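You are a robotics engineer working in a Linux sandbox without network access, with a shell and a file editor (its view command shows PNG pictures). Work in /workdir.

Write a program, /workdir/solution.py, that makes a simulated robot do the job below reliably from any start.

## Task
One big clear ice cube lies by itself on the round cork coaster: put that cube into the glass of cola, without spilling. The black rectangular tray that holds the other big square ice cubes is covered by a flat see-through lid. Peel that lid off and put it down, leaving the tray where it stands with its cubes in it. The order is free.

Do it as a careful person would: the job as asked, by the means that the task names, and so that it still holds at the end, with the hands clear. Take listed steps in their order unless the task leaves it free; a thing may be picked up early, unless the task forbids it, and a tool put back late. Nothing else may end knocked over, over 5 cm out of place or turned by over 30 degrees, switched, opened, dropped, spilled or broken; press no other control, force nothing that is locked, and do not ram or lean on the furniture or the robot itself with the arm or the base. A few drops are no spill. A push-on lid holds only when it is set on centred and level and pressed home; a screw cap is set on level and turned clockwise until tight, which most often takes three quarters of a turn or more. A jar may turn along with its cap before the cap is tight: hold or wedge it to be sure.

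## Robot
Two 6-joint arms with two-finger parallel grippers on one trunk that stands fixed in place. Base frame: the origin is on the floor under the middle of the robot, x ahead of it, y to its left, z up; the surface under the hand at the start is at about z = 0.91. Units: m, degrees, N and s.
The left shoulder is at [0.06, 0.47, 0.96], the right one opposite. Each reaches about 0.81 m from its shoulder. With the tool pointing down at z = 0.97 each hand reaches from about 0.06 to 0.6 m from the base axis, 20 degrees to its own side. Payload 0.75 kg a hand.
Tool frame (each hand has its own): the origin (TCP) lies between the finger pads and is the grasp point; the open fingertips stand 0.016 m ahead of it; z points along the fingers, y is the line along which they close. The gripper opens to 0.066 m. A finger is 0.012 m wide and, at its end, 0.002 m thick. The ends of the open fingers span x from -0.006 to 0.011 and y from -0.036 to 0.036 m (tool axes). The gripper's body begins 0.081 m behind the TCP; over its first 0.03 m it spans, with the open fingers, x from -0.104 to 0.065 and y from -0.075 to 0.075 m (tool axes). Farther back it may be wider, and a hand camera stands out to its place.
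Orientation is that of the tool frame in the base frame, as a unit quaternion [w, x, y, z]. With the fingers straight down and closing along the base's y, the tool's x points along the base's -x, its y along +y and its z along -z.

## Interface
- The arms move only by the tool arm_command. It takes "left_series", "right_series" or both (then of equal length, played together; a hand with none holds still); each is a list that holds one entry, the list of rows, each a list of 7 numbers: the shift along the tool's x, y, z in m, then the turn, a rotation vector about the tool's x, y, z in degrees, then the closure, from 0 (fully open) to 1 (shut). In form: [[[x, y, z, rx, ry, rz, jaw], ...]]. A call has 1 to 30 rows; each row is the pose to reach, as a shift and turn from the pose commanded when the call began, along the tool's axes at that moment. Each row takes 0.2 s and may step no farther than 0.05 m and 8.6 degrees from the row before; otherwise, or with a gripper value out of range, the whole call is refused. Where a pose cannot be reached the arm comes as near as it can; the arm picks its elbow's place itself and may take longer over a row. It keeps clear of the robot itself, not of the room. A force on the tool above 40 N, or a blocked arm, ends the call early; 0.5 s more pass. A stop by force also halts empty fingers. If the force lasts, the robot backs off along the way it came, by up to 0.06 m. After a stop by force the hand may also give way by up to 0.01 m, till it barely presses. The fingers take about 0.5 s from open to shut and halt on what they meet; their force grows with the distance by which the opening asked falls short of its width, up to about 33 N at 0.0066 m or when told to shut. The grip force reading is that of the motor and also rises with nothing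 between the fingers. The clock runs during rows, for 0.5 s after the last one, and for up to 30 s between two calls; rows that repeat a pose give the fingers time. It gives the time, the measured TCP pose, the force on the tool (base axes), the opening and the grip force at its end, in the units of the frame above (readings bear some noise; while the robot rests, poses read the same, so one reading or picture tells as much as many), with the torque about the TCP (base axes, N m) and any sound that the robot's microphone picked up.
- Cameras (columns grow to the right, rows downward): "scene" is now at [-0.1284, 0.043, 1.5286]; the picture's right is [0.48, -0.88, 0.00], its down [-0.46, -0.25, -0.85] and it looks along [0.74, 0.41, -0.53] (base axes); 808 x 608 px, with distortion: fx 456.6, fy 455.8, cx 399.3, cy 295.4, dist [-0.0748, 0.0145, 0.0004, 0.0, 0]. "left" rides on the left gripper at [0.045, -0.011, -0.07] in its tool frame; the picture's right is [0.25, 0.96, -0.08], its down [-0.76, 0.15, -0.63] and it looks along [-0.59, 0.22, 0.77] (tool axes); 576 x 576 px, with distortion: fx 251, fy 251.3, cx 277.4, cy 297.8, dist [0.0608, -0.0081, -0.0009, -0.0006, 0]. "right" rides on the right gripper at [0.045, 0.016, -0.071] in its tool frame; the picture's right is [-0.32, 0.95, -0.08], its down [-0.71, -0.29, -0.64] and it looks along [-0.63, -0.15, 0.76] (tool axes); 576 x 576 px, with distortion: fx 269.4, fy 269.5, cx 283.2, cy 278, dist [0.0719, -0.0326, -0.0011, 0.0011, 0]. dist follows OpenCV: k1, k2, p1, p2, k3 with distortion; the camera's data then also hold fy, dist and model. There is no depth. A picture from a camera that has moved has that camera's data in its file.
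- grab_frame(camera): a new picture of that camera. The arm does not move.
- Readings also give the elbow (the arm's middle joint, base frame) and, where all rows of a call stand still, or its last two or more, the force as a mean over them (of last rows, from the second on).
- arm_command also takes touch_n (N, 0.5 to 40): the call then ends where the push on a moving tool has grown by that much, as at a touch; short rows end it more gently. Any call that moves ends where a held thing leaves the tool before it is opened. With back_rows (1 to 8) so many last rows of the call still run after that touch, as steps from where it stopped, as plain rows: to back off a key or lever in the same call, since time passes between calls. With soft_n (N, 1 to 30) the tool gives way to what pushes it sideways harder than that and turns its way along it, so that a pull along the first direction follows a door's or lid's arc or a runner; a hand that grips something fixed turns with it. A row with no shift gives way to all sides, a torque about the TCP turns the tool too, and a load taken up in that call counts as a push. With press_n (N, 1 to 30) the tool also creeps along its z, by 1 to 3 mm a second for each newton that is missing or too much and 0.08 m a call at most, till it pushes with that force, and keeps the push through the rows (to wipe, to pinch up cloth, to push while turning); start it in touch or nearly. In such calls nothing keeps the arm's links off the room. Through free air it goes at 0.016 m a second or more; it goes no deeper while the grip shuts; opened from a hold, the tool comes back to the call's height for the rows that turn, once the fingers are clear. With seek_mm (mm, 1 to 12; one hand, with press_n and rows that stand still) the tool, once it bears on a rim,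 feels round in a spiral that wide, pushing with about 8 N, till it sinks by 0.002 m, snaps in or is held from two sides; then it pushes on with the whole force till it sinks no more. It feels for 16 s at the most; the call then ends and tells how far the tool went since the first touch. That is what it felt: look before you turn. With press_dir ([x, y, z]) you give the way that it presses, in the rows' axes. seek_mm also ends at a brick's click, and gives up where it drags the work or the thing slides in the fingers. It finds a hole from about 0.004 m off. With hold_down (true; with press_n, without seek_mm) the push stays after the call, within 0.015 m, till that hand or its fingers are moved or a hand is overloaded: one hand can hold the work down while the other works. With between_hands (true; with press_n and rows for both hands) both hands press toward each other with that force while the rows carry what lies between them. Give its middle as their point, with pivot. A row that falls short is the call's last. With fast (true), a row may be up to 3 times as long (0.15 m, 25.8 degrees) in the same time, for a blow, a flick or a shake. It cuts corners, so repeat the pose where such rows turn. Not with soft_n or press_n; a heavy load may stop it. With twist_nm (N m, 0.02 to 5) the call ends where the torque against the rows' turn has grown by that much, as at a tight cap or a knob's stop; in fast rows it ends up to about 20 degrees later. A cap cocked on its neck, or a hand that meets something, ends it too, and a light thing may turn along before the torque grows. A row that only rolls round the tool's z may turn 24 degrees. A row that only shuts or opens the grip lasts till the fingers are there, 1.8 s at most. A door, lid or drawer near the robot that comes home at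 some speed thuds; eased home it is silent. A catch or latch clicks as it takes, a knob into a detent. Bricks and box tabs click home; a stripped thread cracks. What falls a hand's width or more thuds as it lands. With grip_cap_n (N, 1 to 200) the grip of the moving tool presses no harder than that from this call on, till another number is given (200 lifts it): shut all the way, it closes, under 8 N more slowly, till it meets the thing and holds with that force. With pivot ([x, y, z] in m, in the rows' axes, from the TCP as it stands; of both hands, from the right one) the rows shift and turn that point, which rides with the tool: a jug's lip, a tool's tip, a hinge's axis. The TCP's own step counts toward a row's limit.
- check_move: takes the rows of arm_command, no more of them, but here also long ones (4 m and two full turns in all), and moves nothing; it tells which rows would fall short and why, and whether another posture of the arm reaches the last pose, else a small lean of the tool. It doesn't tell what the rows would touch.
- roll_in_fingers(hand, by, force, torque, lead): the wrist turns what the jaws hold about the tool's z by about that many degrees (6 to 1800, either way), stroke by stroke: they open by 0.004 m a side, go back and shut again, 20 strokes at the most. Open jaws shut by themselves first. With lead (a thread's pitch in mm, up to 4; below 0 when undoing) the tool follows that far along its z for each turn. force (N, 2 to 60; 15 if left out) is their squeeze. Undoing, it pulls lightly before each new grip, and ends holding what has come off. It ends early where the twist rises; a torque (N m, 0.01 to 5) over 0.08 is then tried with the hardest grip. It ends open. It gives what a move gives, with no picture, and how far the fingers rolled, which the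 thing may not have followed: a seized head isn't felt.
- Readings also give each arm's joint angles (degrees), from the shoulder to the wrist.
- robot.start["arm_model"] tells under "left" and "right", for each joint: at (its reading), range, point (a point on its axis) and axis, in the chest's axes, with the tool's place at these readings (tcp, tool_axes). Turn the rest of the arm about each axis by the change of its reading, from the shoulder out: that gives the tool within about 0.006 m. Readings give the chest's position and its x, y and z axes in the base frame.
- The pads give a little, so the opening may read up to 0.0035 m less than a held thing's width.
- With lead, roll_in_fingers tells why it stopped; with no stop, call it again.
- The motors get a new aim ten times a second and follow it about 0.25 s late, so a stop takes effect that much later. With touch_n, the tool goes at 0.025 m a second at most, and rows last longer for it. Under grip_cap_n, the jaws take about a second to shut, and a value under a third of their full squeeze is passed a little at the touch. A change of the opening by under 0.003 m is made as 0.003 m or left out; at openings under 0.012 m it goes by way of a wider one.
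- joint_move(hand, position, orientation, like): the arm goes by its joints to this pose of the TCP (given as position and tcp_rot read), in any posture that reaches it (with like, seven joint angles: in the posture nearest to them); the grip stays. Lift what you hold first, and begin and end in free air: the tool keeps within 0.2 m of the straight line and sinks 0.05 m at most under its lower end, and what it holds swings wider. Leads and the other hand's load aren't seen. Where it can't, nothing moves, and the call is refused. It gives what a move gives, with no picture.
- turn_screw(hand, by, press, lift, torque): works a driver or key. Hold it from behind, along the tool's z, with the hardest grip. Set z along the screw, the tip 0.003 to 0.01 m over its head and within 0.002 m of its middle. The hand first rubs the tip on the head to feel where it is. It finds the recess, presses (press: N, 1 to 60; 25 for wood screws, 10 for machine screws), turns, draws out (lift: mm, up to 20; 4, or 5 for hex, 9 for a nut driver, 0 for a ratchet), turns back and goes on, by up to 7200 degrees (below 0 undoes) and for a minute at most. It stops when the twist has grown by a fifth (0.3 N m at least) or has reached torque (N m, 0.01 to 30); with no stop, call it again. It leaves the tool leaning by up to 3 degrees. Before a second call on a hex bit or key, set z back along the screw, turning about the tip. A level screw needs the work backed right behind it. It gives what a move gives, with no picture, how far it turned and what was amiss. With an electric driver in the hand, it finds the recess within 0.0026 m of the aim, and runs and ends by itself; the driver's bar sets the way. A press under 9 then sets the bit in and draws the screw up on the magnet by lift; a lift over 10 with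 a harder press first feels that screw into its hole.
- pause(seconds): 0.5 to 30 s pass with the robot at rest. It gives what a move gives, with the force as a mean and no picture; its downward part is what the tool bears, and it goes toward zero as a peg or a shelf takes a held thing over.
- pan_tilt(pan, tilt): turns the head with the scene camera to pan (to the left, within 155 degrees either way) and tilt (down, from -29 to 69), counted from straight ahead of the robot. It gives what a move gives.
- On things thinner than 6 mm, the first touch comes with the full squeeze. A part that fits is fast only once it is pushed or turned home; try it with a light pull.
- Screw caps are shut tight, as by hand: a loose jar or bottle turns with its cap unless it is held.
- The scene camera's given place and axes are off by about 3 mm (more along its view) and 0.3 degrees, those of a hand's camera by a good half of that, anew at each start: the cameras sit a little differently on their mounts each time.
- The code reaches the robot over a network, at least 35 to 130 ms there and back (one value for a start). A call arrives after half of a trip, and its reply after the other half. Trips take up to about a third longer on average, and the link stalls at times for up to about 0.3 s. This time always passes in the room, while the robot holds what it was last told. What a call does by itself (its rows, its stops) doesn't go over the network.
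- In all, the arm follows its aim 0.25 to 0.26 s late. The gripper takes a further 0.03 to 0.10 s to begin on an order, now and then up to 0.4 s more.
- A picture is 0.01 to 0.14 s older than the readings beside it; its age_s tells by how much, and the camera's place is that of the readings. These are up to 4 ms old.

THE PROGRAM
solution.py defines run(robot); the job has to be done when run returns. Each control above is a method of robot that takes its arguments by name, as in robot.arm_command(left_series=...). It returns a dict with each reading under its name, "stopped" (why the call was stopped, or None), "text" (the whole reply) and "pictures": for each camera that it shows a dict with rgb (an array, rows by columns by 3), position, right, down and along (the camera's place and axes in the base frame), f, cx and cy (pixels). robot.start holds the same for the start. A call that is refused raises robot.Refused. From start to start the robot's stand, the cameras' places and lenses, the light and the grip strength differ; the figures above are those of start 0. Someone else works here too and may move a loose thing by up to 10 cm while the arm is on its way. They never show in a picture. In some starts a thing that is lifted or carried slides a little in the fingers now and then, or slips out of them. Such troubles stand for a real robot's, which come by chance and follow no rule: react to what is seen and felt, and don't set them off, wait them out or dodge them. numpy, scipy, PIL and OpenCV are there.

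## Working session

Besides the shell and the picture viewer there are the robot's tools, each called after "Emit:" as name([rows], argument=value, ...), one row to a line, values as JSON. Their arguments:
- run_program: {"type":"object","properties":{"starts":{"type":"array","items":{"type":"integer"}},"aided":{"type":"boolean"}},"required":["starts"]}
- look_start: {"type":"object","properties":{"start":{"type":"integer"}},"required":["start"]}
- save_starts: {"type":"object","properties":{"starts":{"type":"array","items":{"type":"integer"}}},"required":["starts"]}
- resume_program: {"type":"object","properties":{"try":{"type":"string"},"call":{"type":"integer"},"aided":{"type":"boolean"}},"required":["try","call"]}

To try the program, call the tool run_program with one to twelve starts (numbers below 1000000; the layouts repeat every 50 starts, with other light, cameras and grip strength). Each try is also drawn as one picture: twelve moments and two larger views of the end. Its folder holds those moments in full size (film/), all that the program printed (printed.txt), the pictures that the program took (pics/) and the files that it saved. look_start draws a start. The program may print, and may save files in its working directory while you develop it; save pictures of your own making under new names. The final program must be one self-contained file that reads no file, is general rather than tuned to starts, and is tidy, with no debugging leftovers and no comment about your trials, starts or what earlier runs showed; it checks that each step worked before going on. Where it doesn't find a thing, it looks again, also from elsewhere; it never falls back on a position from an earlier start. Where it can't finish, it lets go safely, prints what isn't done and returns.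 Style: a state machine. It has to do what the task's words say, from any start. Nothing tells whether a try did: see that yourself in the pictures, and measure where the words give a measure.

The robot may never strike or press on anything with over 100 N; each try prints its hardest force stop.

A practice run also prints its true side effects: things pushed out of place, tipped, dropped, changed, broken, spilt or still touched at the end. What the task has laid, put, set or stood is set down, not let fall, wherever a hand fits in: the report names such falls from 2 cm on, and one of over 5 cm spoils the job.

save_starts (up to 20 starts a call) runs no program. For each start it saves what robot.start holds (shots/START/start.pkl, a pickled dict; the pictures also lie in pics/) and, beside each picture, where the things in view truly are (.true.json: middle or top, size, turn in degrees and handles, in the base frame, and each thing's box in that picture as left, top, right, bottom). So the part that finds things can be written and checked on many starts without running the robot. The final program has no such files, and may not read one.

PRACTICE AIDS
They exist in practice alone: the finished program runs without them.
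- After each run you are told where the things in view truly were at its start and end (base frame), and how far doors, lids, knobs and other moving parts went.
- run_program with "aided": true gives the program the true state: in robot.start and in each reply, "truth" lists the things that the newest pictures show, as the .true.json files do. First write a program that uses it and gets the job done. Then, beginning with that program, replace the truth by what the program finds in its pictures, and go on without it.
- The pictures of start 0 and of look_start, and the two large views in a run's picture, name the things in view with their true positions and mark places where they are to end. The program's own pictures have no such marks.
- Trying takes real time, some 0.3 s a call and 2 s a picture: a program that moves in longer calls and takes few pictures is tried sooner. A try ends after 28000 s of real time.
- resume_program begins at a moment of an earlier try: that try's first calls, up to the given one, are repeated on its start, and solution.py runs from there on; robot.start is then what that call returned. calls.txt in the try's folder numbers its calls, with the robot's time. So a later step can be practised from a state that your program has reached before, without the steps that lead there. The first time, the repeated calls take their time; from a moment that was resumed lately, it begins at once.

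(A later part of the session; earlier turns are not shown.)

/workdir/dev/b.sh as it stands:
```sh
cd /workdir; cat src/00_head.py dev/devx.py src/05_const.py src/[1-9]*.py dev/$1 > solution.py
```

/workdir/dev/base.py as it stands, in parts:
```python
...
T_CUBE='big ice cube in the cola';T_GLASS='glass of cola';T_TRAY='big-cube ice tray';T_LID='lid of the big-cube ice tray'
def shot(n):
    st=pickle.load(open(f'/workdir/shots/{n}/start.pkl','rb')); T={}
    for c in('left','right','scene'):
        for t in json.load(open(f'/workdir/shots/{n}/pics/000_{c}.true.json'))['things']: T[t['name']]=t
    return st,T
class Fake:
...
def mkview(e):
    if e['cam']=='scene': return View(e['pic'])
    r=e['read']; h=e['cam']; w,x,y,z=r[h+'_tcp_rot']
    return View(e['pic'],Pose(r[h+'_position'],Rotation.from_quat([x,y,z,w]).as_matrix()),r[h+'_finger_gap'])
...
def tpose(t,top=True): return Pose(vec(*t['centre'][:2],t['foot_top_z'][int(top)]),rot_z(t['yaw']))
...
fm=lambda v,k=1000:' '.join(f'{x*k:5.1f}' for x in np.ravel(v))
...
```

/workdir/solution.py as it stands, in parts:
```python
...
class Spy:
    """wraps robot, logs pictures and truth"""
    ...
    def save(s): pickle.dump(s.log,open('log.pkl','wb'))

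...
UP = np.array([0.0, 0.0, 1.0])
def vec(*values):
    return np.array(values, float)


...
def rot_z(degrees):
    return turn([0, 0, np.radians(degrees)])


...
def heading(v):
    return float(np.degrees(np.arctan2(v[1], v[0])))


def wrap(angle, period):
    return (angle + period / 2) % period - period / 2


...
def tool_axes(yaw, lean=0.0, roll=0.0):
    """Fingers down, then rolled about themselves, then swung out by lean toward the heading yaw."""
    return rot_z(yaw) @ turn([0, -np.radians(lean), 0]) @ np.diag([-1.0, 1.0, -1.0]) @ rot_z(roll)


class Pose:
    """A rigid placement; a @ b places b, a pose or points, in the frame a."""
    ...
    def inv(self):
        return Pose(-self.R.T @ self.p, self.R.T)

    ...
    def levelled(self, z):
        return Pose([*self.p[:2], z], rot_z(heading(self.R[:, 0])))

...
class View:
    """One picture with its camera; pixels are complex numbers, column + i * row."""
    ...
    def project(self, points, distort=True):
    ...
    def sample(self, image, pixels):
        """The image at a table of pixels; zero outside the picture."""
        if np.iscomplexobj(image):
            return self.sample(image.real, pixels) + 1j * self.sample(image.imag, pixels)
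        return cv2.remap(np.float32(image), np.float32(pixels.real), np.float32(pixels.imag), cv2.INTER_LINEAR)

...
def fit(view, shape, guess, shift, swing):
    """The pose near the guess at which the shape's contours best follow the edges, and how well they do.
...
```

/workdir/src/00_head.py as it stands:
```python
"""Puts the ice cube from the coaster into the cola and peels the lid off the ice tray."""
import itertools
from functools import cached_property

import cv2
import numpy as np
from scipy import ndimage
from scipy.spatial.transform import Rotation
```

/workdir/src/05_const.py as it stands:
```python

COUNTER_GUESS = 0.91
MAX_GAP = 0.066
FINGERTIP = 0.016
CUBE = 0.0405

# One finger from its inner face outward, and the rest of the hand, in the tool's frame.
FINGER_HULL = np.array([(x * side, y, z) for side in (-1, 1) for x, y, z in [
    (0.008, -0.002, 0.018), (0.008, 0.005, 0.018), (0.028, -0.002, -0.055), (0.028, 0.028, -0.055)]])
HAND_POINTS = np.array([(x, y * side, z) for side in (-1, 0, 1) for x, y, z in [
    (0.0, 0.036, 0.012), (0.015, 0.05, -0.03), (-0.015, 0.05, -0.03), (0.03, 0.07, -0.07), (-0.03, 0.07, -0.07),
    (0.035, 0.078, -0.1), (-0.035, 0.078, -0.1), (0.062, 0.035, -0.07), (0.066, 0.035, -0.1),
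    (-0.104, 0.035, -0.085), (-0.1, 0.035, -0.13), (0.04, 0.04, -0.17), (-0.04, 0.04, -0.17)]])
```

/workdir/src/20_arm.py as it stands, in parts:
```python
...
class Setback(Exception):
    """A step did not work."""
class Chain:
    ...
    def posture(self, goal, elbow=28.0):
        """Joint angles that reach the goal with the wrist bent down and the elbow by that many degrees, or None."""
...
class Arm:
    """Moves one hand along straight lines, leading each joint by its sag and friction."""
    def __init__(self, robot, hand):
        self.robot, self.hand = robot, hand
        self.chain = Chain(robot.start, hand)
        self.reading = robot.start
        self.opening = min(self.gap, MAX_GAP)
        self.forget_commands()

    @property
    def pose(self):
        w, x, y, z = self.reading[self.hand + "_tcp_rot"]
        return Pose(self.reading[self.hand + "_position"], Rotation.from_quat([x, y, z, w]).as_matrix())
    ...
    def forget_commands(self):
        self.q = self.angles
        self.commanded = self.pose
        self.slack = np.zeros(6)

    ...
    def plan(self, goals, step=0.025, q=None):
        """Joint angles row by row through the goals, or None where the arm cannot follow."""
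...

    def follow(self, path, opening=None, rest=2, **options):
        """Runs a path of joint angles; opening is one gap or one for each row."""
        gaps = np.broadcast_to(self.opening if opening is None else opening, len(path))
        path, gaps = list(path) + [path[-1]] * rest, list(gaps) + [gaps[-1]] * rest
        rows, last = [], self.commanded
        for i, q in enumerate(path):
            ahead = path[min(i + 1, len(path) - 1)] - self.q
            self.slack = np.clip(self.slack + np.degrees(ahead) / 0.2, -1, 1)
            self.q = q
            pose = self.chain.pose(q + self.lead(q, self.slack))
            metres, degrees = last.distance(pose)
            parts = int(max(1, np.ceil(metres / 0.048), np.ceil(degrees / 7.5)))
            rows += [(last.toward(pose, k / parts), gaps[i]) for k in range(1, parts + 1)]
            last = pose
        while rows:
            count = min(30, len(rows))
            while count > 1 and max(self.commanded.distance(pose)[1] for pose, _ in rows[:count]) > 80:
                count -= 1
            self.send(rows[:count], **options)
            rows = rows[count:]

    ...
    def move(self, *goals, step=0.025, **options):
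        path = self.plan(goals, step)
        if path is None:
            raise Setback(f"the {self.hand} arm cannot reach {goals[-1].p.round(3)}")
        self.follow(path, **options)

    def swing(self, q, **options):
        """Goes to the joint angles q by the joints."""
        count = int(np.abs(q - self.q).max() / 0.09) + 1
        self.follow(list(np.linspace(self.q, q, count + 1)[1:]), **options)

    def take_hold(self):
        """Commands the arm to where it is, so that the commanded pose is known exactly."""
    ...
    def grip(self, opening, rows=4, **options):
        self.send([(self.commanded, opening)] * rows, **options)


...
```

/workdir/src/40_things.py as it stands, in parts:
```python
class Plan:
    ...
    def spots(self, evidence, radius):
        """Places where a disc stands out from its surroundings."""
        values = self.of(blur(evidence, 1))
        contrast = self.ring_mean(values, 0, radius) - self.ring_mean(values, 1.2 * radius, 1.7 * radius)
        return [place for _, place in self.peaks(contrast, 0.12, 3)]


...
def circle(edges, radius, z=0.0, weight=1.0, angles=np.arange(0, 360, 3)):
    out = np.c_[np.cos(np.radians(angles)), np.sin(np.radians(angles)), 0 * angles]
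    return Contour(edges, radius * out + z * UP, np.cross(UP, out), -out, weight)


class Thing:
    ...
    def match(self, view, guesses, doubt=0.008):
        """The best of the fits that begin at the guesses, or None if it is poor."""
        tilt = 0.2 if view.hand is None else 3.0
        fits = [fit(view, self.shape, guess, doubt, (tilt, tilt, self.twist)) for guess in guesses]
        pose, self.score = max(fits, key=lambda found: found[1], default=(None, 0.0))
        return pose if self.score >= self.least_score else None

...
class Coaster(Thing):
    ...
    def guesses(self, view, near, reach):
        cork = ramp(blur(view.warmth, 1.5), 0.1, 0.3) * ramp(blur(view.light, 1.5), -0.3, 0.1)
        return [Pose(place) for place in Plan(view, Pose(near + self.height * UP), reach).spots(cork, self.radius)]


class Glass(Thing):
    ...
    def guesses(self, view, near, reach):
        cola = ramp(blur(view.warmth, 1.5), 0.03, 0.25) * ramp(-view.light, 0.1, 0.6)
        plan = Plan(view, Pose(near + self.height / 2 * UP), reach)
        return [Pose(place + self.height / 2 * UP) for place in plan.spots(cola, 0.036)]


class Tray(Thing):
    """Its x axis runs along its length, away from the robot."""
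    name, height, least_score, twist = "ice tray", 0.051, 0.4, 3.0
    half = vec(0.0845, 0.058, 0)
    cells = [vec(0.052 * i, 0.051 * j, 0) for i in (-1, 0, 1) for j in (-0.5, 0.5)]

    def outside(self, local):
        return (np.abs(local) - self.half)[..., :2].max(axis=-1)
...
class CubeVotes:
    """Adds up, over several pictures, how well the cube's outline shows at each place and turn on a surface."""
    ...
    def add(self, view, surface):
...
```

View /workdir/pics/z.png

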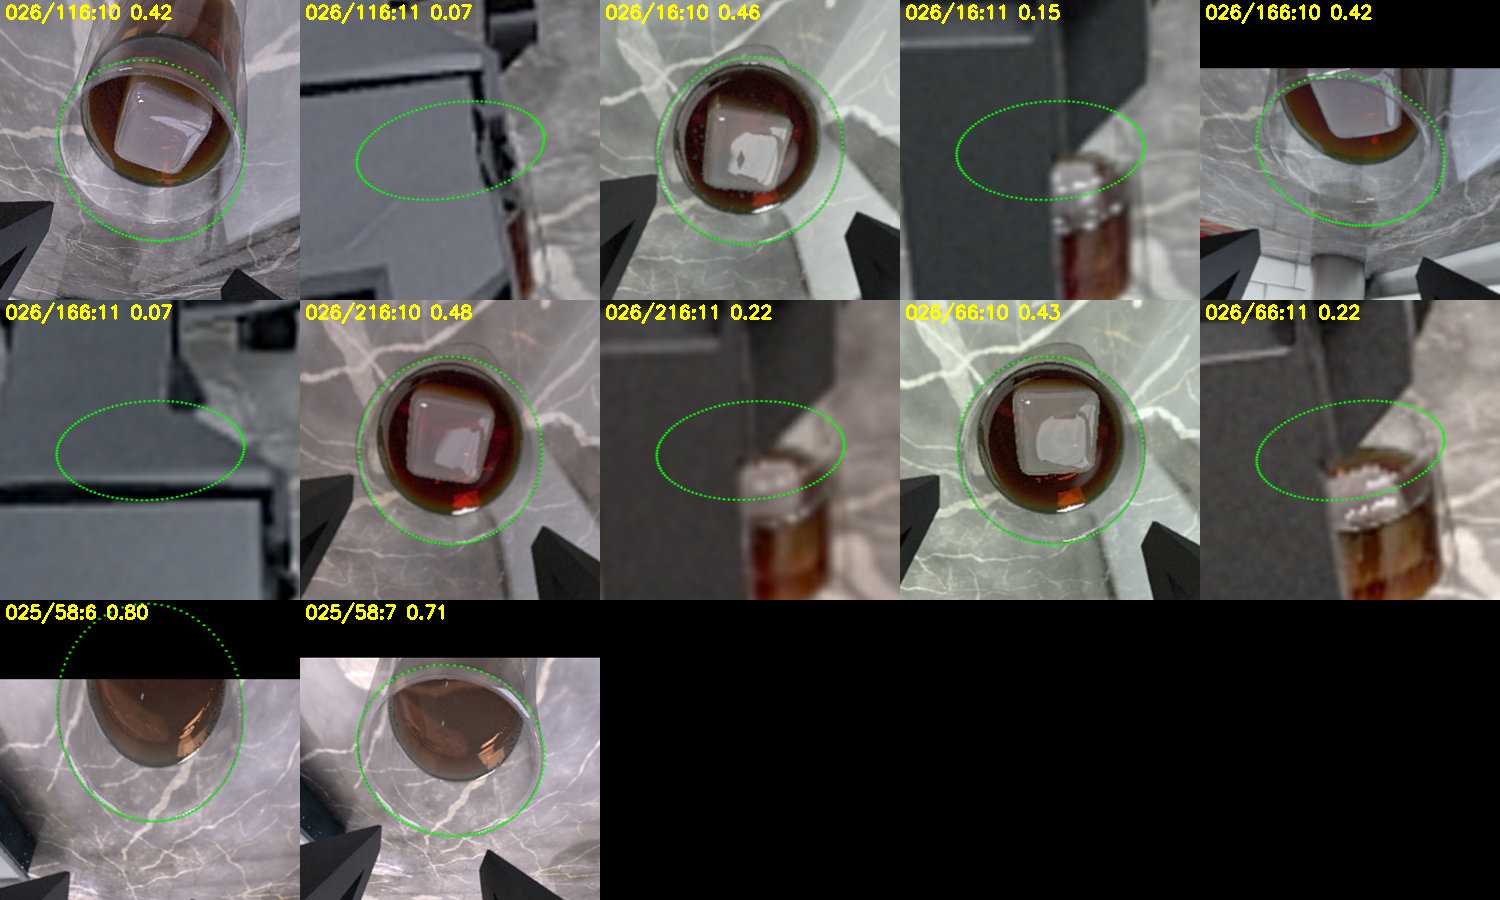

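```bash
cd /workdir && python3 - <<'E'
import re
p='src/20_arm.py'; s=open(p).read()
s=s.replace('''    def swing(self, q, **options):
        """Goes to the joint angles q by the joints."""
        count = int(np.abs(q - self.q).max() / 0.09) + 1
        self.follow(list(np.linspace(self.q, q, count + 1)[1:]), **options)
''','''    def swing(self, *postures, step=0.08, **options):
        """Goes through the postures by the joints."""
        path = [self.q]
        for q in postures:
            path += list(np.linspace(path[-1], q, int(np.abs(q - path[-1]).max() / step) + 2)[1:])
        self.follow(path[1:], **options)
''').replace('''**options)


    def look''','''**options)

    def wait(self, seconds):
        self.reading = self.robot.pause(seconds=seconds)

    def look''').replace('''        self.forget_commands()

    @property
    def pose(''','''        self.forget_commands()
        self.home = self.q

    @property
    def pose(''')
open(p,'w').write(s)
p='src/00_head.py'; s=open(p).read()
s=s.replace('import itertools\n','import itertools\nfrom enum import Enum, auto\n')
open(p,'w').write(s)
p='src/40_things.py'; s=open(p).read()
s=s.replace('''        return [Pose(place + self.height / 2 * UP) for place in plan.spots(cola, 0.036)]
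''','''        return [Pose(place + self.height / 2 * UP) for place in plan.spots(cola, 0.036)]

    def ice_shown(self, view, pose):
        """How much paler the middle of the cola is than its border, seen from above."""
        def paleness(radii):
            points = np.array([circle("", radius, self.level + 0.015).points for radius in radii])
            return view.sample(view.light - view.warmth, view.project(pose @ points))

        return np.percentile(paleness((0.004, 0.008, 0.012)), 35) - np.percentile(paleness((0.027, 0.03)), 20)
''')
open(p,'w').write(s)
E
cat > src/50_bench.py <<'E'


# ---------------------------------------------------------------- the workplace

class Bench:
    """What is known of the counter, and the ways to look and move over it."""

    def __init__(self, robot):
        self.robot = robot
        self.arm, self.watcher = Arm(robot, "left"), Arm(robot, "right")
        self.things = self.tray, self.glass, self.coaster = Tray(), Glass(), Coaster()
        self.counter = COUNTER_GUESS
        self.overview = None

    def foot(self, point):
        return vec(*point[:2], self.counter)

    def bearing(self, point):
        return heading(point - self.arm.chain.shoulder)

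    def clearance(self, points, ignore=None):
        return min(thing.clearance(points) for thing in self.things if thing is not ignore)

    def park(self, bearing=0.0, lean=0.0):
        """Folds the arm up over the counter, out of the head camera's way."""
        place = self.arm.chain.shoulder + rot_z(bearing) @ vec(0.22 + 0.003 * lean, 0, 0.2)
        self.travel(Pose(place, tool_axes(bearing, lean)))

    def head_view(self):
        return View(self.robot.grab_frame(camera="scene")["pictures"]["scene"])

    def outlooks(self):
        """One view of the counter after another."""
        self.park()
        self.overview = self.head_view()
        yield self.overview
        yield self.arm.look()
        pan, tilt = self.robot.start["head pan, tilt"]
        for turned in (pan - 20, pan + 20):
            self.robot.pan_tilt(pan=turned, tilt=42)
            view = self.head_view()
            self.robot.pan_tilt(pan=pan, tilt=tilt)
            yield view
        for bearing in [self.bearing(thing.pose.p) for thing in self.things if thing.pose] + [-20, -45]:
            self.park(bearing, 20)
            yield self.arm.look()
            yield self.head_view()

    def survey(self, *needed):
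        """Finds the things anew, looking on from elsewhere until the needed ones have been seen."""
        unseen = list(self.things)
        for view in self.outlooks():
            unseen = [thing for thing in unseen if not self.spot(thing, view)]
            if not set(unseen) & set(needed):
                return
        raise Setback("nowhere to be seen: " + ", ".join(thing.name for thing in unseen))

    def spot(self, thing, view):
        """Looks for a thing all over a distant view."""
        ahead = self.foot(self.arm.chain.shoulder + vec(0.4, -0.15, 0))
        pose = thing.match(view, thing.guesses(view, ahead, 0.6), 0.025)
        if pose is None or thing.score < thing.least_score + 0.07:
            return False
        if thing is self.tray and view.hand is None and abs(pose.p[2] - thing.height - COUNTER_GUESS) < 0.025:
            self.counter = pose.p[2] - thing.height
        scale = (self.counter + thing.height - view.pose.p[2]) / (pose.p[2] - view.pose.p[2])
        if abs(scale - 1) > 0.15:
            return False
        if thing is self.coaster and view.hand is None:
            thing.radius *= scale
        thing.pose = Pose(view.pose.p + scale * (pose.p - view.pose.p), pose.R).levelled(self.counter + thing.height)
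        return True

    def sight(self, thing, guess=None):
        """A close view and the thing's pose in it. That pose shares the errors of the hand's readings."""
        view = self.arm.look()
        pose = guess and thing.match(view, [guess])
        if not pose:
            pose = thing.match(view, [thing.pose] + thing.guesses(view, self.foot(thing.pose.p), 0.14))
        if not pose:
            raise Setback(f"the {thing.name} is not where it was")
        if np.linalg.norm(pose.p - thing.pose.p) > 0.035:
            thing.pose = pose.levelled(thing.pose.p[2])
        return view, pose

    def easiest(self, options, route, ignore=None):
        """Of (cost, choice) pairs the best choice whose route the hand can follow, clear of the things."""
        least, best = np.inf, None
        for cost, choice in sorted(options, key=lambda option: option[0]):
            if cost >= least:
                break
            poses = route(choice)
            room = self.clearance(np.concatenate([pose @ HAND_POINTS for pose in poses]), ignore)
            if room < 0.005:
                continue
            postures = list(itertools.takewhile(lambda q: q is not None, map(self.arm.chain.posture, poses)))
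            if len(postures) == len(poses):
                cost += max(0, 50 - np.degrees(min(q[2] for q in postures))) + 1000 * max(0, 0.025 - room)
                if cost < least:
                    least, best = cost, choice
        if best is None:
            raise Setback("the hand has no way to get there")
        return best

    def travel(self, goal, hanging=0.03, arm=None, **options):
        """Goes to the goal by the joints, with the shoulder raised so that the hand passes over everything."""
        arm = arm or self.arm
        end = arm.chain.posture(goal)
        if end is None:
            raise Setback(f"the {arm.hand} arm cannot reach {goal.p.round(3)}")

        def raised(q):
            while q[1] > arm.chain.limits[1, 0]:
                pose = arm.chain.pose(q)
                if min((pose @ HAND_POINTS)[:, 2].min(), pose.p[2] - hanging) > self.counter + SAFE_HEIGHT:
                    break
                q = q - vec(0, 0.01, 0, 0, 0, 0)
            return q

        arm.swing(*map(raised, np.linspace(arm.q, end, 5)), end, **options)
E
cat >> src/05_const.py <<'E'
E
sed -i 's/^CUBE = 0.0405/CUBE = 0.0405\nSAFE_HEIGHT = 0.115/' src/05_const.py
cat > src/60_job.py <<'E'


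# ---------------------------------------------------------------- the job

# Ways of the lower fingertip: mm along the tray and above its top, and the hand's lean in degrees.
LID_SIGHTS = [(-140, 100, 55), (-120, 45, 55), (-112, -5, 55)]
LID_PEEL = [(-58, 30, 55), (-47, 38, 52), (-35, 42, 50), (-35, 50, 50), (-35, 55, 50), (-35, 59, 50), (-18, 61, 50),
            (0, 63, 50), (0, 70, 50), (0, 75, 50), (0, 80, 50), (0, 85, 50), (0, 90, 50), (2, 96, 50), (5, 102, 52),
            (9, 108, 55), (15, 114, 58), (24, 120, 62), (34, 127, 66), (42, 136, 70), (45, 148, 70), (45, 165, 70)]
# The same about the place on the counter where the lid is to lie.
LID_LAY = [(10, 170, 52), (10, 135, 50), (0, 110, 48), (-25, 85, 45), (-50, 55, 43), (-65, 30, 42), (-72, 15, 42)]


def lip_pose(frame, x, z, lean, gap=0.0):
    """The hand with one finger over the other and the lower one's tip at x, z (mm) of the frame."""
    R = tool_axes(0, lean, 90)
    return frame @ Pose(vec(x, 0, z) / 1000 - R @ [0, -gap / 2, FINGERTIP], R)


def pointing(point, R, back):
    """The hand with these axes, that far back from a point."""
    return Pose(point - back * R[:, 2], R)


class State(Enum):
    BEGIN = auto()
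    CHOOSE = auto()
    FIND_CUBE = auto()
    TAKE_CUBE = auto()
    FIND_GLASS = auto()
    RELEASE_CUBE = auto()
    CHECK_GLASS = auto()
    FIND_TRAY = auto()
    CATCH_LID = auto()
    PEEL_LID = auto()
    LAY_LID = auto()
    CHECK_TRAY = auto()
    BACK_OFF = auto()
    RETIRE = auto()
    END = auto()


class Job:
    """The state machine. Each state is the method of its name, which returns the next state or raises Setback."""

    def __init__(self, robot):
        self.robot, self.bench = robot, Bench(robot)
        self.arm = self.bench.arm
        self.cube_done = self.lid_done = False
        self.cube_tries = self.lid_tries = 3
        self.votes = self.surface = self.frame = self.axes = None

    def run(self):
        state = State.BEGIN
        while state is not State.END:
            try:
                state = getattr(self, state.name.lower())()
            except (Setback, self.robot.Refused) as trouble:
                print(f"{state.name}: {trouble}")
                state = {State.BACK_OFF: State.CHOOSE, State.RETIRE: State.END}.get(state, State.BACK_OFF)
        if not self.cube_done:
            print("Not done: the ice cube is not in the cola.")
        if not self.lid_done:
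            print("Not done: the lid is not peeled off and put down.")

    def begin(self):
        self.arm.take_hold()
        self.bench.watcher.take_hold()
        return State.CHOOSE

    def choose(self):
        if not self.cube_done and self.cube_tries > 0:
            self.cube_tries -= 1
            self.bench.survey(self.bench.coaster, self.bench.glass)
            return State.FIND_GLASS if self.holds_cube() else State.FIND_CUBE
        if not self.lid_done and self.lid_tries > 0:
            self.lid_tries -= 1
            self.bench.survey(self.bench.tray)
            return State.FIND_TRAY
        return State.RETIRE

    # ------------------------------------------------------------ the cube

    def holds_cube(self):
        return self.arm.opening == 0 and abs(self.arm.gap - CUBE) < 0.006

    def see_cube(self):
        view, coaster = self.bench.sight(self.bench.coaster, self.surface)
        if self.surface is None or np.linalg.norm(coaster.p - self.surface.p) > 0.025:
            self.votes = CubeVotes(0.036)
        self.surface = coaster
        self.votes.add(view, coaster)
        cube, score, lead = self.votes.best()
        return coaster @ cube, score, lead

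    def find_cube(self):
        bench, self.surface = self.bench, None
        for swing, back in ((0, 0.1), (0, 0.06), (25, 0.06), (-25, 0.06)):
            middle = (self.surface or bench.coaster.pose).p + CUBE / 2 * UP
            options = [(lean, tool_axes(bench.bearing(middle) + swing, lean)) for lean in range(5, 61, 5)]
            R = bench.easiest(options, lambda axes: [pointing(middle, axes, back)], bench.coaster)
            go = self.arm.move if self.surface else bench.travel
            go(pointing(middle, R, back), opening=MAX_GAP)
            _, score, lead = self.see_cube()
            if self.votes.count > 1 and score > 0.2 and lead > 0.08:
                return State.TAKE_CUBE
        raise Setback("no cube is to be seen on the coaster")

    def take_cube(self):
        arm, bench = self.arm, self.bench
        cube = self.surface @ self.votes.best()[0]
        tilt = self.surface.R @ rot_z(-heading(self.surface.R[:, 0]))
        bearing = bench.bearing(cube.p)
        nearest = wrap(heading(cube.R[:, 0]) - bearing, 90)
        options = [(abs(lean - 5) + 1.5 * skew + 0.1 * abs(face),
                    tilt @ tool_axes(bearing + face - np.sign(face) * skew, lean))
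                   for face in (nearest - 90, nearest, nearest + 90)
                   for skew in range(0, 17, 4) for lean in range(0, 56, 5)]
        R = bench.easiest(options, lambda axes: [pointing(cube.p, axes, back) for back in (0.07, 0.016)], bench.coaster)
        arm.move(pointing(cube.p, R, 0.07), pointing(cube.p, R, 0.05))
        cube, _, _ = self.see_cube()
        arm.move(pointing(cube.p, R, 0.045), pointing(cube.p, R, 0.016), step=0.008)
        arm.grip(0, rows=7, grip_cap_n=10)
        if not self.holds_cube():
            raise Setback("the fingers did not close on the cube's faces")
        arm.move(pointing(cube.p + 0.015 * UP, R, 0.035), step=0.008)
        return State.FIND_GLASS

    def over_glass(self, rim, height, back=0.0):
        return pointing(rim.p + height * UP, self.axes, FINGERTIP + back)

    def find_glass(self):
        arm, bench, glass = self.arm, self.bench, self.bench.glass
        rim = None
        for _ in range(4):
            aim = rim or glass.pose
            options = [(lean, tool_axes(bench.bearing(aim.p), lean)) for lean in range(0, 51, 5)]
            self.axes = bench.easiest(options, lambda axes: [pointing(aim.p + 0.04 * UP, axes, 0.05),
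                                                             pointing(aim.p, axes, FINGERTIP)], glass)
            if rim is None:
                bench.travel(self.over_glass(aim, 0.04, 0.03), hanging=0.045)
            else:
                arm.move(self.over_glass(aim, 0.036), step=0.012)
            if not self.holds_cube():
                raise Setback("the cube has slipped out of the fingers")
            _, seen = bench.sight(glass, rim)
            if rim and np.linalg.norm(seen.p - rim.p) < 0.008:
                self.frame = seen
                return State.RELEASE_CUBE
            rim = seen
        raise Setback("the views of the glass do not agree")

    def release_cube(self):
        arm, rim = self.arm, self.frame
        depth = 0.010 - 0.04 * (1 + self.axes[2, 2])
        arm.move(self.over_glass(rim, 0.03), self.over_glass(rim, -depth), step=0.005)
        arm.grip(0.046, rows=8)
        arm.move(self.over_glass(rim, 0.015), step=0.005)
        arm.move(self.over_glass(rim, 0.02, 0.03), step=0.012)
        return State.CHECK_GLASS

    def check_glass(self):
        glass = self.bench.glass
        self.arm.grip(MAX_GAP)
        self.ice = glass.ice_shown(self.arm.look(), self.frame)
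        self.cube_done = True
        return State.CHOOSE

    # ------------------------------------------------------------ the lid

    def holds_lid(self):
        return self.arm.opening == 0 and 0.0008 < self.arm.gap < 0.0036

    def find_tray(self):
        bench, watcher = self.bench, self.bench.watcher
        tray = bench.tray.pose
        for place in np.linspace(tray @ vec(-0.04, -0.27, 0.11), watcher.chain.shoulder + vec(0.2, 0, 0.11), 25):
            post = Pose(place, tool_axes(heading(tray.p - place), 50))
            if watcher.chain.posture(post, elbow=45) is not None:
                bench.travel(post, arm=watcher)
                break
        bench.travel(lip_pose(tray, *LID_SIGHTS[0], MAX_GAP), opening=MAX_GAP, grip_cap_n=200)
        _, self.frame = bench.sight(bench.tray)
        return State.CATCH_LID

    def catch_lid(self):
        """The lower finger slides up the tray's end wall and past its flange, taking the lid's lip along."""
        arm, bench = self.arm, self.bench
        for wall in (-79, -77, -80, -75):
            for sight in LID_SIGHTS[1:]:
                arm.move(lip_pose(self.frame, *sight, MAX_GAP), opening=MAX_GAP)
                _, seen = bench.sight(bench.tray, self.frame)
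                if np.linalg.norm(seen.p - self.frame.p) > 0.02:
                    raise Setback("the tray has been moved")
                self.frame = seen

            def tip(x, z):
                return lip_pose(self.frame, x, z, 55, 0.03)

            arm.move(tip(-100, -15), opening=0.03, step=0.008)
            arm.move(tip(wall, -15), step=0.003)
            arm.move(tip(wall, 15), step=0.001, rest=5)
            arm.move(tip(-67, 10), step=0.003)
            arm.move(lip_pose(self.frame, -66, 16, 55), opening=0, rest=4)
            if self.holds_lid():
                return State.PEEL_LID
            arm.move(tip(-67, 10), opening=0.03, rest=3)
            arm.move(tip(-72, 4), tip(-105, 4), step=0.004)
        raise Setback("the lid's lip does not come between the fingers")

    def peel_lid(self):
        """Pulls the lid up and over in small steps, and waits for it to give wherever the tray begins to rise."""
        arm, tray, watcher = self.arm, self.bench.tray, self.bench.watcher
        view = watcher.look()
        resting = tray.match(view, [tray.pose], 0.012)
        resting = latest = resting and tray.match(view, [resting], 0.004)
        for waypoint in LID_PEEL:
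            arm.move(lip_pose(self.frame, *waypoint), step=0.002)
            for _ in range(15):
                if not self.holds_lid():
                    raise Setback("the lid has slipped out of the fingers")
                if resting is None:
                    arm.wait(15)
                    break
                latest, _ = fit(watcher.look(), tray.shape, latest, 0.004, 1.5)
                self.rise = ((resting.inv() @ latest) @ [[-0.08, 0, 0], [0.08, 0, 0]])[:, 2].max()
                if self.rise < 0.007:
                    break
                arm.wait(6)
        return State.LAY_LID

    def lid_place(self):
        """A frame on bare counter, on the arm's side of the tray, in which the lid can be laid."""
        bench = self.bench
        sheet = np.array([(x, y, 0) for x in np.linspace(-0.1, 0.13, 12) for y in np.linspace(-0.065, 0.065, 7)])
        options = []
        for x, y, swing in itertools.product(np.arange(-0.06, 0.13, 0.02), np.arange(0.14, 0.43, 0.02), (-25, 0, 25)):
            middle = bench.foot(bench.tray.pose @ vec(x, y, 0))
            place = Pose(middle, rot_z(bench.bearing(middle) + swing))
            room = bench.clearance(place @ sheet)
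            if room > 0.02:
                options.append((100 * np.hypot(x, y) + 0.2 * abs(swing) + 500 * max(0, 0.05 - room), place))
        return bench.easiest(options, lambda frame: [lip_pose(frame, *point) for point in LID_LAY + [(-115, 15, 42)]])

    def lay_lid(self):
        arm = self.arm
        place = self.frame = self.lid_place()
        self.bench.travel(lip_pose(place, *LID_LAY[0]), hanging=0.15, step=0.05)
        arm.move(*(lip_pose(place, *point) for point in LID_LAY[1:]), step=0.006)
        arm.move(lip_pose(place, -74, 8, 42, 0.02), opening=0.02, rest=4)
        arm.move(lip_pose(place, -115, 10, 42, 0.02), step=0.004)
        arm.move(lip_pose(place, -120, 70, 50, MAX_GAP), opening=MAX_GAP)
        arm.look()
        return State.CHECK_TRAY

    def check_tray(self):
        self.bench.travel(lip_pose(self.bench.tray.pose, *LID_SIGHTS[0], MAX_GAP))
        self.arm.look()
        self.lid_done = True
        return State.CHOOSE

    # ------------------------------------------------------------ leaving

    def back_off(self):
        arm = self.arm
        if not self.holds_cube():
            arm.grip(min(arm.gap + 0.012, MAX_GAP))
        arm.move(arm.aim @ Pose([0, 0, -0.04]), step=0.008)
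        return State.CHOOSE

    def retire(self):
        self.bench.park()
        self.bench.watcher.swing(self.bench.watcher.home)
        self.bench.head_view()
        return State.END


def run(robot):
    Job(robot).run()
E
cat > dev/full.py <<'E'


_f=lambda v:' '.join(f'{x:.0f}' for x in np.ravel(v))
def instrument(r,job):
    out=open('say.txt','w'); st={'s':''}
    def say(t): print(f"{job.arm.reading['time']:4.0f} {st['s']:12s} {t}",file=out,flush=True)
    def tp(n,top=1):
        t=r.truth[n]; return Pose(vec(*t['centre'][:2],t['foot_top_z'][top]),rot_z(wrap(t['yaw'],180)))
    def status():
        a=job.arm; T=r.truth; s=f"g{a.gap*1000:.1f} el{np.degrees(a.q[2]):.0f}"
        try:
            if 'lid' in st['s'] or 'tray' in st['s']:
                t0=r.T0[T_TRAY]; F=Pose(np.array(t0['centre'])+[0,0,.0255],rot_z(wrap(t0['yaw'],180)))
                loc=lambda n,F: f"{_f(F.inv()@T[n]['centre']*1000)} y{wrap(T[n]['yaw']-heading(F.R[:,0]),180):.0f} t{T[n]['tilt']} [{_f((np.array(T[n]['foot_top_z'])-F.p[2])*1000)}]"
                s+=f" tip {_f(job.frame.inv()@(a.pose@[0,-a.gap/2,.016])*1000)} | tray {loc(T_TRAY,F)} | lid {loc(T_LID,job.frame if st['s']=='lay_lid' else F)}"
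            else:
                c=T[T_CUBE]; s+=f" cube in tool {_f(a.pose.inv()@c['centre']*1000)} y{wrap(c['yaw']-heading(a.pose.R[:,1]),90):.0f} t{c['tilt']} lean {np.degrees(np.arccos(-a.pose.R[2,2])):.0f} | cube-rim {_f((vec(*c['centre'])-tp(T_GLASS).p)*1000)}"
        except Exception as e: pass
        return s
    for S in State:
        n=S.name.lower()
        if hasattr(job,n):
            def w(f=getattr(job,n),n=n):
                st['s']=r.tag=n
                try: return f()
                except Exception as e: say(f'!!! {e!r}'[:200]); raise
            setattr(job,n,w)
    def after(obj,name,msg):
        f=getattr(obj,name)
        def w(*a,**k):
            v=f(*a,**k)
            try: m=msg(v,*a,**k)
            except Exception as e: m=f'{name} ? {e!r}'
            if m: say(m)
            return v
        setattr(obj,name,w)
    N={'coaster':'coaster','glass of cola':T_GLASS,'ice tray':T_TRAY}
    err=lambda t,P: f"err {_f((P.p-tp(N[t.name]).p)*1000)}" if N[t.name] in r.truth else f'at {_f(P.p*1000)}'
    after(job.arm,'send',lambda v,*a,**k: status())
    after(job.arm,'wait',lambda v,*a,**k: 'wait '+status())
    after(job.bench,'spot',lambda v,t,view: f"spot {t.name} {'hand' if view.hand else 'head'} {t.score:.2f} {err(t,t.pose) if v else 'NO'} r{t.radius*1000:.1f} #{len(r.log)-1}")
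    after(job.bench,'sight',lambda v,t,*a: f"sight {t.name} {t.score:.2f} {err(t,v[1])} #{len(r.log)-1}")
    after(CubeVotes,'add',lambda v,s,*a: (lambda b: f"votes {_f(b[0].p*1000)} y{heading(b[0].R[:,0]):.0f} {b[1]:.2f} lead {b[2]:.2f}"+(f" true y{r.truth[T_CUBE]['yaw']%90:.0f}" if T_CUBE in r.truth else ''))(s.best()))
    after(Glass,'ice_shown',lambda v,*a: f'ice {v:.2f}')
    return say,after
def run(robot):
    r=Spy(robot); job=Job(r); say,after=instrument(r,job)
    if 'tweak' in globals(): tweak(r,job,say,after)
    try: job.run()
    finally: r.save()
E
sh dev/b.sh full.py; python3 -c "import ast;ast.parse(open('/workdir/solution.py').read())"
cat > dev/t27.py <<'E'
exec(open('/workdir/dev/base.py').read())
N={'coaster':'coaster','glass of cola':T_GLASS,'ice tray':T_TRAY}
for n in range(*map(int,sys.argv[2:5])):
    st,T=shot(n); b=Bench(Fake(st)); cam=sys.argv[1]; v=mkview(dict(cam=cam,pic=st['pictures'][cam],read=st)); t=time.time(); o=''
    T.setdefault('coaster',dict(centre=T[T_CUBE]['centre'],foot_top_z=[0,T[T_CUBE]['foot_top_z'][0]],yaw=0,size=[0]))
    for th in b.things:
        ok=b.spot(th,v); o+=f" | {th.name[:5]} {th.score:.2f} {fm(th.pose.p-tpose(T[N[th.name]]).p) if ok else '       NO        '}"
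    print(n,o,f"r {b.coaster.radius*1000-T['coaster']['size'][0]*500:.1f} {time.time()-t:.1f}s",flush=True)
E
python3 dev/t27.py scene 0 38 3
```

```text
0  | ice t 0.60   0.1   0.7  -1.4 | glass 0.54  -4.8  -0.6  -2.4 | coast 1.04  -1.6  -0.3  -1.4 r 0.4 1.9s
3  | ice t 0.59   3.4   3.0   6.0 | glass 0.40        NO         | coast 1.02   2.4   2.3   6.0 r 47.2 1.9s
6  | ice t 0.62   1.6  -1.3   3.0 | glass 0.33        NO         | coast 1.02  -0.5   0.0   3.0 r 0.2 1.9s
9  | ice t 0.63  -2.9   3.3  -5.2 | glass 0.57  -9.1   0.9  -5.2 | coast 1.01  -3.9   0.2  -5.2 r 0.9 1.7s
12  | ice t 0.62   5.3   1.4  -3.1 | glass 0.50        NO         | coast 1.02   1.8   1.1  -3.1 r 0.2 1.7s
15  | ice t 0.61   4.7   3.7  -4.2 | glass 0.48        NO         | coast 1.03   3.1   2.5  -4.2 r 0.1 1.7s
18  | ice t 0.63   6.8   2.4   0.4 | glass 0.58   3.9   1.4  -0.6 | coast 1.04   3.6   1.3   0.4 r 0.2 1.7s
21  | ice t 0.59   5.1  -2.1  -2.0 | glass 0.54   0.4  -2.7  -2.0 | coast 1.02   2.1  -3.7  -2.0 r 0.4 2.0s
24  | ice t 0.59   3.1   2.5  -1.4 | glass 0.53  -2.7   0.7  -1.4 | coast 1.00   0.7   1.8  -0.4 r 0.8 1.8s
27  | ice t 0.65   3.7  -2.5   3.5 | glass 0.47        NO         | coast 1.08   2.4  -3.2   4.5 r 49.3 1.8s
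30  | ice t 0.59   3.8   3.4  -1.0 | glass 0.59  -3.1   0.7  -1.0 | coast 1.03   1.9   1.0  -1.0 r 0.6 1.9s
33  | ice t 0.60   8.9   5.0  -3.7 | glass 0.63   3.8   3.4  -3.7 | coast 1.03   6.7   2.4  -3.7 r 0.6 1.9s
36  | ice t 0.64   3.9   3.8  -3.8 | glass 0.66   1.5   6.0  -4.8 | coast 0.99  -0.2   2.0  -3.8 r 0.1 1.8s
```

Emit:
run_program(starts=[250,253,265], aided=true)

```text
start 250: the simulator could not run this start; take another

start 253: the program ran to its end; ended at 194 s after 106 calls; force stops 0; side effects: none; picture: runs/028_start253/film.png
truly, at the start (base frame, m): big ice cube in the cola middle [0.493, -0.018, 0.941], turned -84.0 degrees; glass of cola middle [0.607, 0.398, 0.961], turned -101.0 degrees; big-cube ice tray middle [0.632, 0.153, 0.94], turned -7.0 degrees; lid of the spare ice tray middle [0.662, -0.374, 0.965], turned -93.0 degrees; spare ice tray middle [0.662, -0.374, 0.94], turned -93.0 degrees; lid of the big-cube ice tray middle [0.632, 0.153, 0.965], turned -7.0 degrees; coaster middle [0.493, -0.018, 0.918], turned -84.0 degrees; right unit drawer middle [0.514, -0.58, 0.785], slid to 0.0 (shut 0.0, open 0.475)
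truly, at the end (base frame, m): big ice cube in the cola middle [0.61, 0.395, 0.965], turned 75.0 degrees; glass of cola middle [0.607, 0.398, 0.961], turned -101.0 degrees; big-cube ice tray middle [0.631, 0.142, 0.94], turned -7.0 degrees; lid of the spare ice tray middle [0.662, -0.374, 0.965], turned -93.0 degrees; spare ice tray middle [0.662, -0.374, 0.94], turned -93.0 degrees; right unit drawer middle [0.514, -0.58, 0.785], slid to 0.0 (shut 0.0, open 0.475)
truly, parts that move: right unit drawer slides from 0 (shut) to 475 (open) mm: 0 at the start, 0 to 0 on the way, 0 at the end; top drawer unit drawer slides from 0 (shut) to 475 (open) mm: 0 at the start, 0 to 0 on the way, 0 at the end; second drawer unit drawer slides from 0 (shut) to 475 (open) mm: 0 at the start, 0 to 0 on the way, 0 at the end; left unit drawer slides from 0 (shut) to 475 (open) mm: 0 at the start, 0 to 0 on the way, 0 at the end; floor of the far left cell of the big-cube ice tra slides from 0 (shut) to 30 (open) mm: -0 at the start, -0 to -0 on the way, -0 at the end

start 265: the program ran to its end; ended at 186 s after 104 calls; force stops 0; side effects: none; picture: runs/028_start265/film.png
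truly, at the start (base frame, m): big ice cube in the cola middle [0.406, -0.165, 0.928], turned -85.0 degrees; glass of cola middle [0.51, 0.28, 0.947], turned -78.0 degrees; big-cube ice tray middle [0.543, 0.033, 0.927], turned -5.0 degrees; lid of the spare ice tray middle [0.583, -0.493, 0.952], turned -91.0 degrees; lid of the big-cube ice tray middle [0.543, 0.033, 0.951], turned -5.0 degrees; spare ice tray middle [0.583, -0.493, 0.927], turned -91.0 degrees; coaster middle [0.406, -0.165, 0.904], turned -85.0 degrees
truly, at the end (base frame, m): big ice cube in the cola middle [0.508, 0.273, 0.951], turned -161.0 degrees; glass of cola middle [0.51, 0.28, 0.947], turned -78.0 degrees; big-cube ice tray middle [0.541, 0.03, 0.927], turned -7.0 degrees; lid of the big-cube ice tray middle [0.504, 0.443, 0.904], turned -1.0 degrees; lid of the spare ice tray middle [0.583, -0.493, 0.952], turned -91.0 degrees; spare ice tray middle [0.583, -0.493, 0.927], turned -91.0 degrees; coaster middle [0.406, -0.165, 0.904], turned -85.0 degrees
truly, parts that move: top drawer unit drawer slides from 0 (shut) to 475 (open) mm: 0 at the start, 0 to 0 on the way, 0 at the end; second drawer unit drawer slides from 0 (shut) to 475 (open) mm: 0 at the start, 0 to 0 on the way, 0 at the end; left unit drawer slides from 0 (shut) to 475 (open) mm: 0 at the start, 0 to 0 on the way, 0 at the end; wall cupboard light button slides from 0 (shut) to 2 (open) mm: -0 at the start, -0 to -0 on the way, -0 at the end; floor of the far left cell of the big-cube ice tra slides from 0 (shut) to 30 (open) mm: -0 at the start, -0 to -0 on the way, -0 at the end
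```

```bash
cd /workdir && cat runs/028_start253/printed.txt; cat runs/028_start253/say.txt
```

```text
   5 choose       g66.0 el93 cube in tool -212 -490 222 y6 t0 lean 0 | cube-rim -114 -416 -66
   5 choose       spot ice tray head 0.58 err 9 5 -3 r0.0 #3
   5 choose       spot glass of cola head 0.60 err 5 5 -3 r43.5 #3
   5 choose       spot coaster head 1.03 err 6 5 -3 r47.2 #3
  12 find_cube    g66.0 el58 cube in tool 2 -8 99 y-36 t0 lean 31 | cube-rim -114 -416 -66
  12 find_cube    sight coaster 0.99 err 5 -4 -1 #4
  12 find_cube    votes 0 0 20 y5 0.32 lead 0.13 true y6
  13 find_cube    g66.0 el52 cube in tool 3 -0 53 y-36 t0 lean 30 | cube-rim -114 -416 -66
  13 find_cube    sight coaster 0.97 err 3 -5 -1 #5
  13 find_cube    votes 0 0 20 y5 0.34 lead 0.16 true y6
  17 take_cube    g66.0 el49 cube in tool 2 -1 44 y1 t0 lean 34 | cube-rim -114 -416 -66
  17 take_cube    sight coaster 0.97 err 2 -5 -6 #6
  17 take_cube    votes 0 0 20 y5 0.37 lead 0.21 true y6
  20 take_cube    g66.0 el47 cube in tool -0 -1 7 y1 t0 lean 34 | cube-rim -114 -416 -66
  23 take_cube    g40.5 el47 cube in tool -0 5 7 y1 t0 lean 34 | cube-rim -108 -416 -66
  25 take_cube    g40.5 el46 cube in tool 0 5 6 y0 t1 lean 34 | cube-rim -110 -404 -31
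  29 find_glass   g40.5 el52 cube in tool 0 2 18 y-1 t24 lean 21 | cube-rim -2 -25 59
  30 find_glass   g40.5 el52 cube in tool -0 2 19 y-1 t25 lean 20 | cube-rim -5 10 62
  30 find_glass   sight glass of cola 0.72 err 6 4 -6 #7
  32 find_glass   g40.5 el57 cube in tool -0 2 18 y-1 t25 lean 20 | cube-rim 7 8 27
  32 find_glass   sight glass of cola 0.61 err 5 2 -5 #8
  36 release_cube g40.5 el66 cube in tool 1 2 18 y-0 t17 lean 20 | cube-rim 5 3 -11
  38 release_cube g45.3 el66 cube in tool 13 -3 47 y-7 t95 lean 20 | cube-rim 3 -3 -42
  40 release_cube g45.5 el62 cube in tool 20 -4 69 y-8 t95 lean 20 | cube-rim 3 -3 -42
  41 release_cube g45.5 el58 cube in tool 22 -4 102 y-8 t95 lean 20 | cube-rim 3 -3 -42
  43 check_glass  g65.5 el58 cube in tool 22 -5 102 y-8 t95 lean 20 | cube-rim 3 -3 -42
  43 check_glass  ice 2.21
  47 choose       g65.5 el93 cube in tool -330 -78 197 y-15 t95 lean 0 | cube-rim 3 -3 -42
  47 choose       spot ice tray head 0.59 err 8 5 -3 r0.0 #10
  47 choose       spot glass of cola head 0.45 NO r43.5 #10
  47 choose       spot coaster head 1.06 err 7 5 -3 r47.2 #10
  57 find_tray    g65.5 el89 tip -124 -103 86 | tray 0 0 -25 y0 t0 [-50 1] | lid 0 0 -0 y0 t0 [-3 3]
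  60 find_tray    g65.5 el89 tip -108 -223 76 | tray 0 0 -25 y0 t0 [-50 1] | lid 0 0 -0 y0 t0 [-3 3]
  60 find_tray    sight ice tray 0.62 err 0 -13 16 #11
  62 catch_lid    g65.5 el93 tip -120 -1 44 | tray 0 0 -25 y0 t0 [-50 1] | lid 0 0 -0 y0 t0 [-3 3]
  62 catch_lid    sight ice tray 0.59 err -3 -18 14 #12
  64 catch_lid    g65.5 el97 tip -111 1 -6 | tray 0 0 -25 y0 t0 [-50 1] | lid 0 0 -0 y0 t0 [-3 3]
  64 catch_lid    sight ice tray 0.54 err -7 -22 12 #13
  66 catch_lid    g29.4 el99 tip -99 1 -15 | tray 0 0 -25 y0 t0 [-50 1] | lid 0 0 -0 y0 t0 [-3 3]
  69 catch_lid    g29.7 el94 tip -80 -0 -16 | tray 0 0 -25 y0 t0 [-50 1] | lid 0 0 -0 y0 t0 [-3 3]
  76 catch_lid    g29.7 el91 tip -79 -0 14 | tray 2 -1 -25 y1 t0 [-50 1] | lid 2 -1 11 y1 t0 [-3 25]
  77 catch_lid    g29.7 el91 tip -79 -0 15 | tray 2 -1 -25 y1 t0 [-50 1] | lid 3 -1 11 y1 t0 [-3 25]
  79 catch_lid    g29.7 el89 tip -67 1 8 | tray 2 -1 -25 y1 t0 [-50 1] | lid 3 -1 12 y1 t0 [-3 26]
  81 catch_lid    g2.3 el91 tip -65 1 15 | tray -3 1 -25 y1 t0 [-50 1] | lid 0 0 15 y1 t0 [-3 33]
  84 peel_lid     g2.3 el88 tip -59 2 28 | tray -4 1 -24 y1 t0 [-50 1] | lid -1 -0 22 y1 t0 [-3 47]
  87 peel_lid     g2.3 el82 tip -46 5 37 | tray -4 -0 -25 y1 t0 [-50 1] | lid -1 -0 27 y1 t0 [-3 57]
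  90 peel_lid     g2.3 el76 tip -34 7 41 | tray -4 -0 -24 y1 t0 [-50 1] | lid -1 -0 30 y1 t0 [-3 62]
  92 peel_lid     g2.3 el75 tip -36 5 44 | tray -3 -1 -24 y1 t0 [-50 1] | lid 1 -1 31 y1 t1 [-3 65]
  94 peel_lid     g2.3 el74 tip -36 5 47 | tray -2 -2 -22 y1 t2 [-50 7] | lid 2 -3 32 y1 t2 [-3 68]
  96 peel_lid     g2.3 el74 tip -36 5 49 | tray -1 -2 -20 y1 t3 [-50 11] | lid 4 -2 33 y1 t4 [-3 70]
  99 peel_lid     g2.3 el68 tip -20 2 51 | tray 4 -7 -20 y0 t4 [-50 11] | lid 9 -7 34 y0 t4 [-4 73]
 103 peel_lid     g2.3 el62 tip -1 1 52 | tray 24 -10 -18 y0 t5 [-50 14] | lid 30 -10 35 y0 t6 [-4 74]
 105 peel_lid     g2.3 el60 tip -1 1 60 | tray 28 -10 -10 y0 t11 [-51 31] | lid 38 -11 39 y0 t12 [-5 83]
 107 peel_lid     g2.3 el59 tip -1 2 63 | tray 28 -11 -8 y0 t13 [-51 35] | lid 37 -11 39 y0 t14 [-6 85]
 109 peel_lid     g2.3 el59 tip -1 2 68 | tray 23 -10 -3 y0 t16 [-51 45] | lid 35 -11 41 y0 t18 [-7 91]
 116 peel_lid     wait g2.3 el59 tip -1 2 68 | tray 23 -10 -4 y0 t16 [-51 43] | lid 33 -10 41 y0 t17 [-7 91]
 118 peel_lid     g2.3 el58 tip -1 2 72 | tray 21 -10 -1 y0 t19 [-51 49] | lid 34 -11 43 y0 t20 [-8 94]
 125 peel_lid     wait g2.3 el58 tip -1 2 72 | tray 20 -11 -2 y0 t17 [-51 45] | lid 32 -11 43 y0 t20 [-7 95]
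 132 peel_lid     wait g2.3 el58 tip -1 2 74 | tray 8 -11 -25 y0 t0 [-50 1] | lid 43 -11 26 y0 t54 [-45 96]
 134 peel_lid     g2.3 el57 tip -1 2 78 | tray 2 -11 -25 y0 t0 [-50 1] | lid 42 -11 27 y1 t59 [-46 100]
 136 peel_lid     g2.3 el54 tip 2 3 85 | tray -1 -11 -24 y1 t0 [-50 1] | lid 42 -11 34 y2 t64 [-41 108]
 138 peel_lid     g2.3 el55 tip 4 2 95 | tray 0 -11 -25 y0 t0 [-50 1] | lid 42 -11 41 y1 t68 [-32 116]
 140 peel_lid     g2.3 el57 tip 9 2 100 | tray 0 -11 -25 y0 t0 [-50 1] | lid 44 -12 47 y2 t71 [-29 123]
 142 peel_lid     g2.3 el58 tip 15 2 109 | tray 0 -11 -25 y0 t0 [-50 1] | lid 45 -12 57 y2 t73 [-20 133]
 145 peel_lid     g2.3 el58 tip 24 2 115 | tray 0 -11 -25 y0 t0 [-50 1] | lid 48 -11 64 y1 t77 [-14 141]
 147 peel_lid     g2.3 el58 tip 34 1 120 | tray 0 -11 -25 y0 t0 [-50 1] | lid 63 -12 73 y1 t60 [-0 147]
 150 peel_lid     g2.3 el58 tip 42 0 129 | tray 0 -11 -25 y0 t0 [-50 1] | lid 71 -12 84 y0 t61 [10 157]
 153 peel_lid     g2.3 el55 tip 45 0 143 | tray 0 -11 -25 y0 t0 [-50 1] | lid 73 -14 97 y0 t62 [23 170]
 156 peel_lid     g2.3 el51 tip 45 2 159 | tray 0 -11 -25 y0 t0 [-50 1] | lid 72 -14 113 y0 t62 [39 186]
 163 lay_lid      g2.1 el77 tip 10 2 166 | tray 0 -11 -25 y0 t0 [-50 1] | lid 33 7 103 y-9 t70 [22 184]
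 169 lay_lid      g2.3 el108 tip -67 2 27 | tray 0 -11 -25 y0 t0 [-50 1] | lid -5 11 23 y2 t3 [3 43]
 171 lay_lid      g2.3 el108 tip -70 1 20 | tray 0 -11 -25 y0 t0 [-50 1] | lid -7 11 19 y2 t2 [3 36]
 172 lay_lid      g20.2 el106 tip -74 1 9 | tray 0 -11 -25 y0 t0 [-50 1] | lid -3 12 14 y2 t0 [3 25]
 176 lay_lid      g20.2 el116 tip -114 1 12 | tray 0 -11 -25 y0 t0 [-50 1] | lid -4 12 6 y2 t0 [3 8]
 177 lay_lid      g66.0 el113 tip -120 3 70 | tray 0 -11 -25 y0 t0 [-50 1] | lid -4 12 6 y2 t0 [3 8]
 182 check_tray   g66.0 el89 tip -219 -372 151 | tray 0 -11 -25 y0 t0 [-50 1] | lid -42 436 -47 y20 t0 [-50 -45]
 186 retire       g66.0 el93 cube in tool -190 -10 212 y6 t95 lean 19 | cube-rim 3 -3 -42
 188 retire       g66.0 el93 cube in tool -328 -74 200 y-15 t95 lean 0 | cube-rim 3 -3 -42
```

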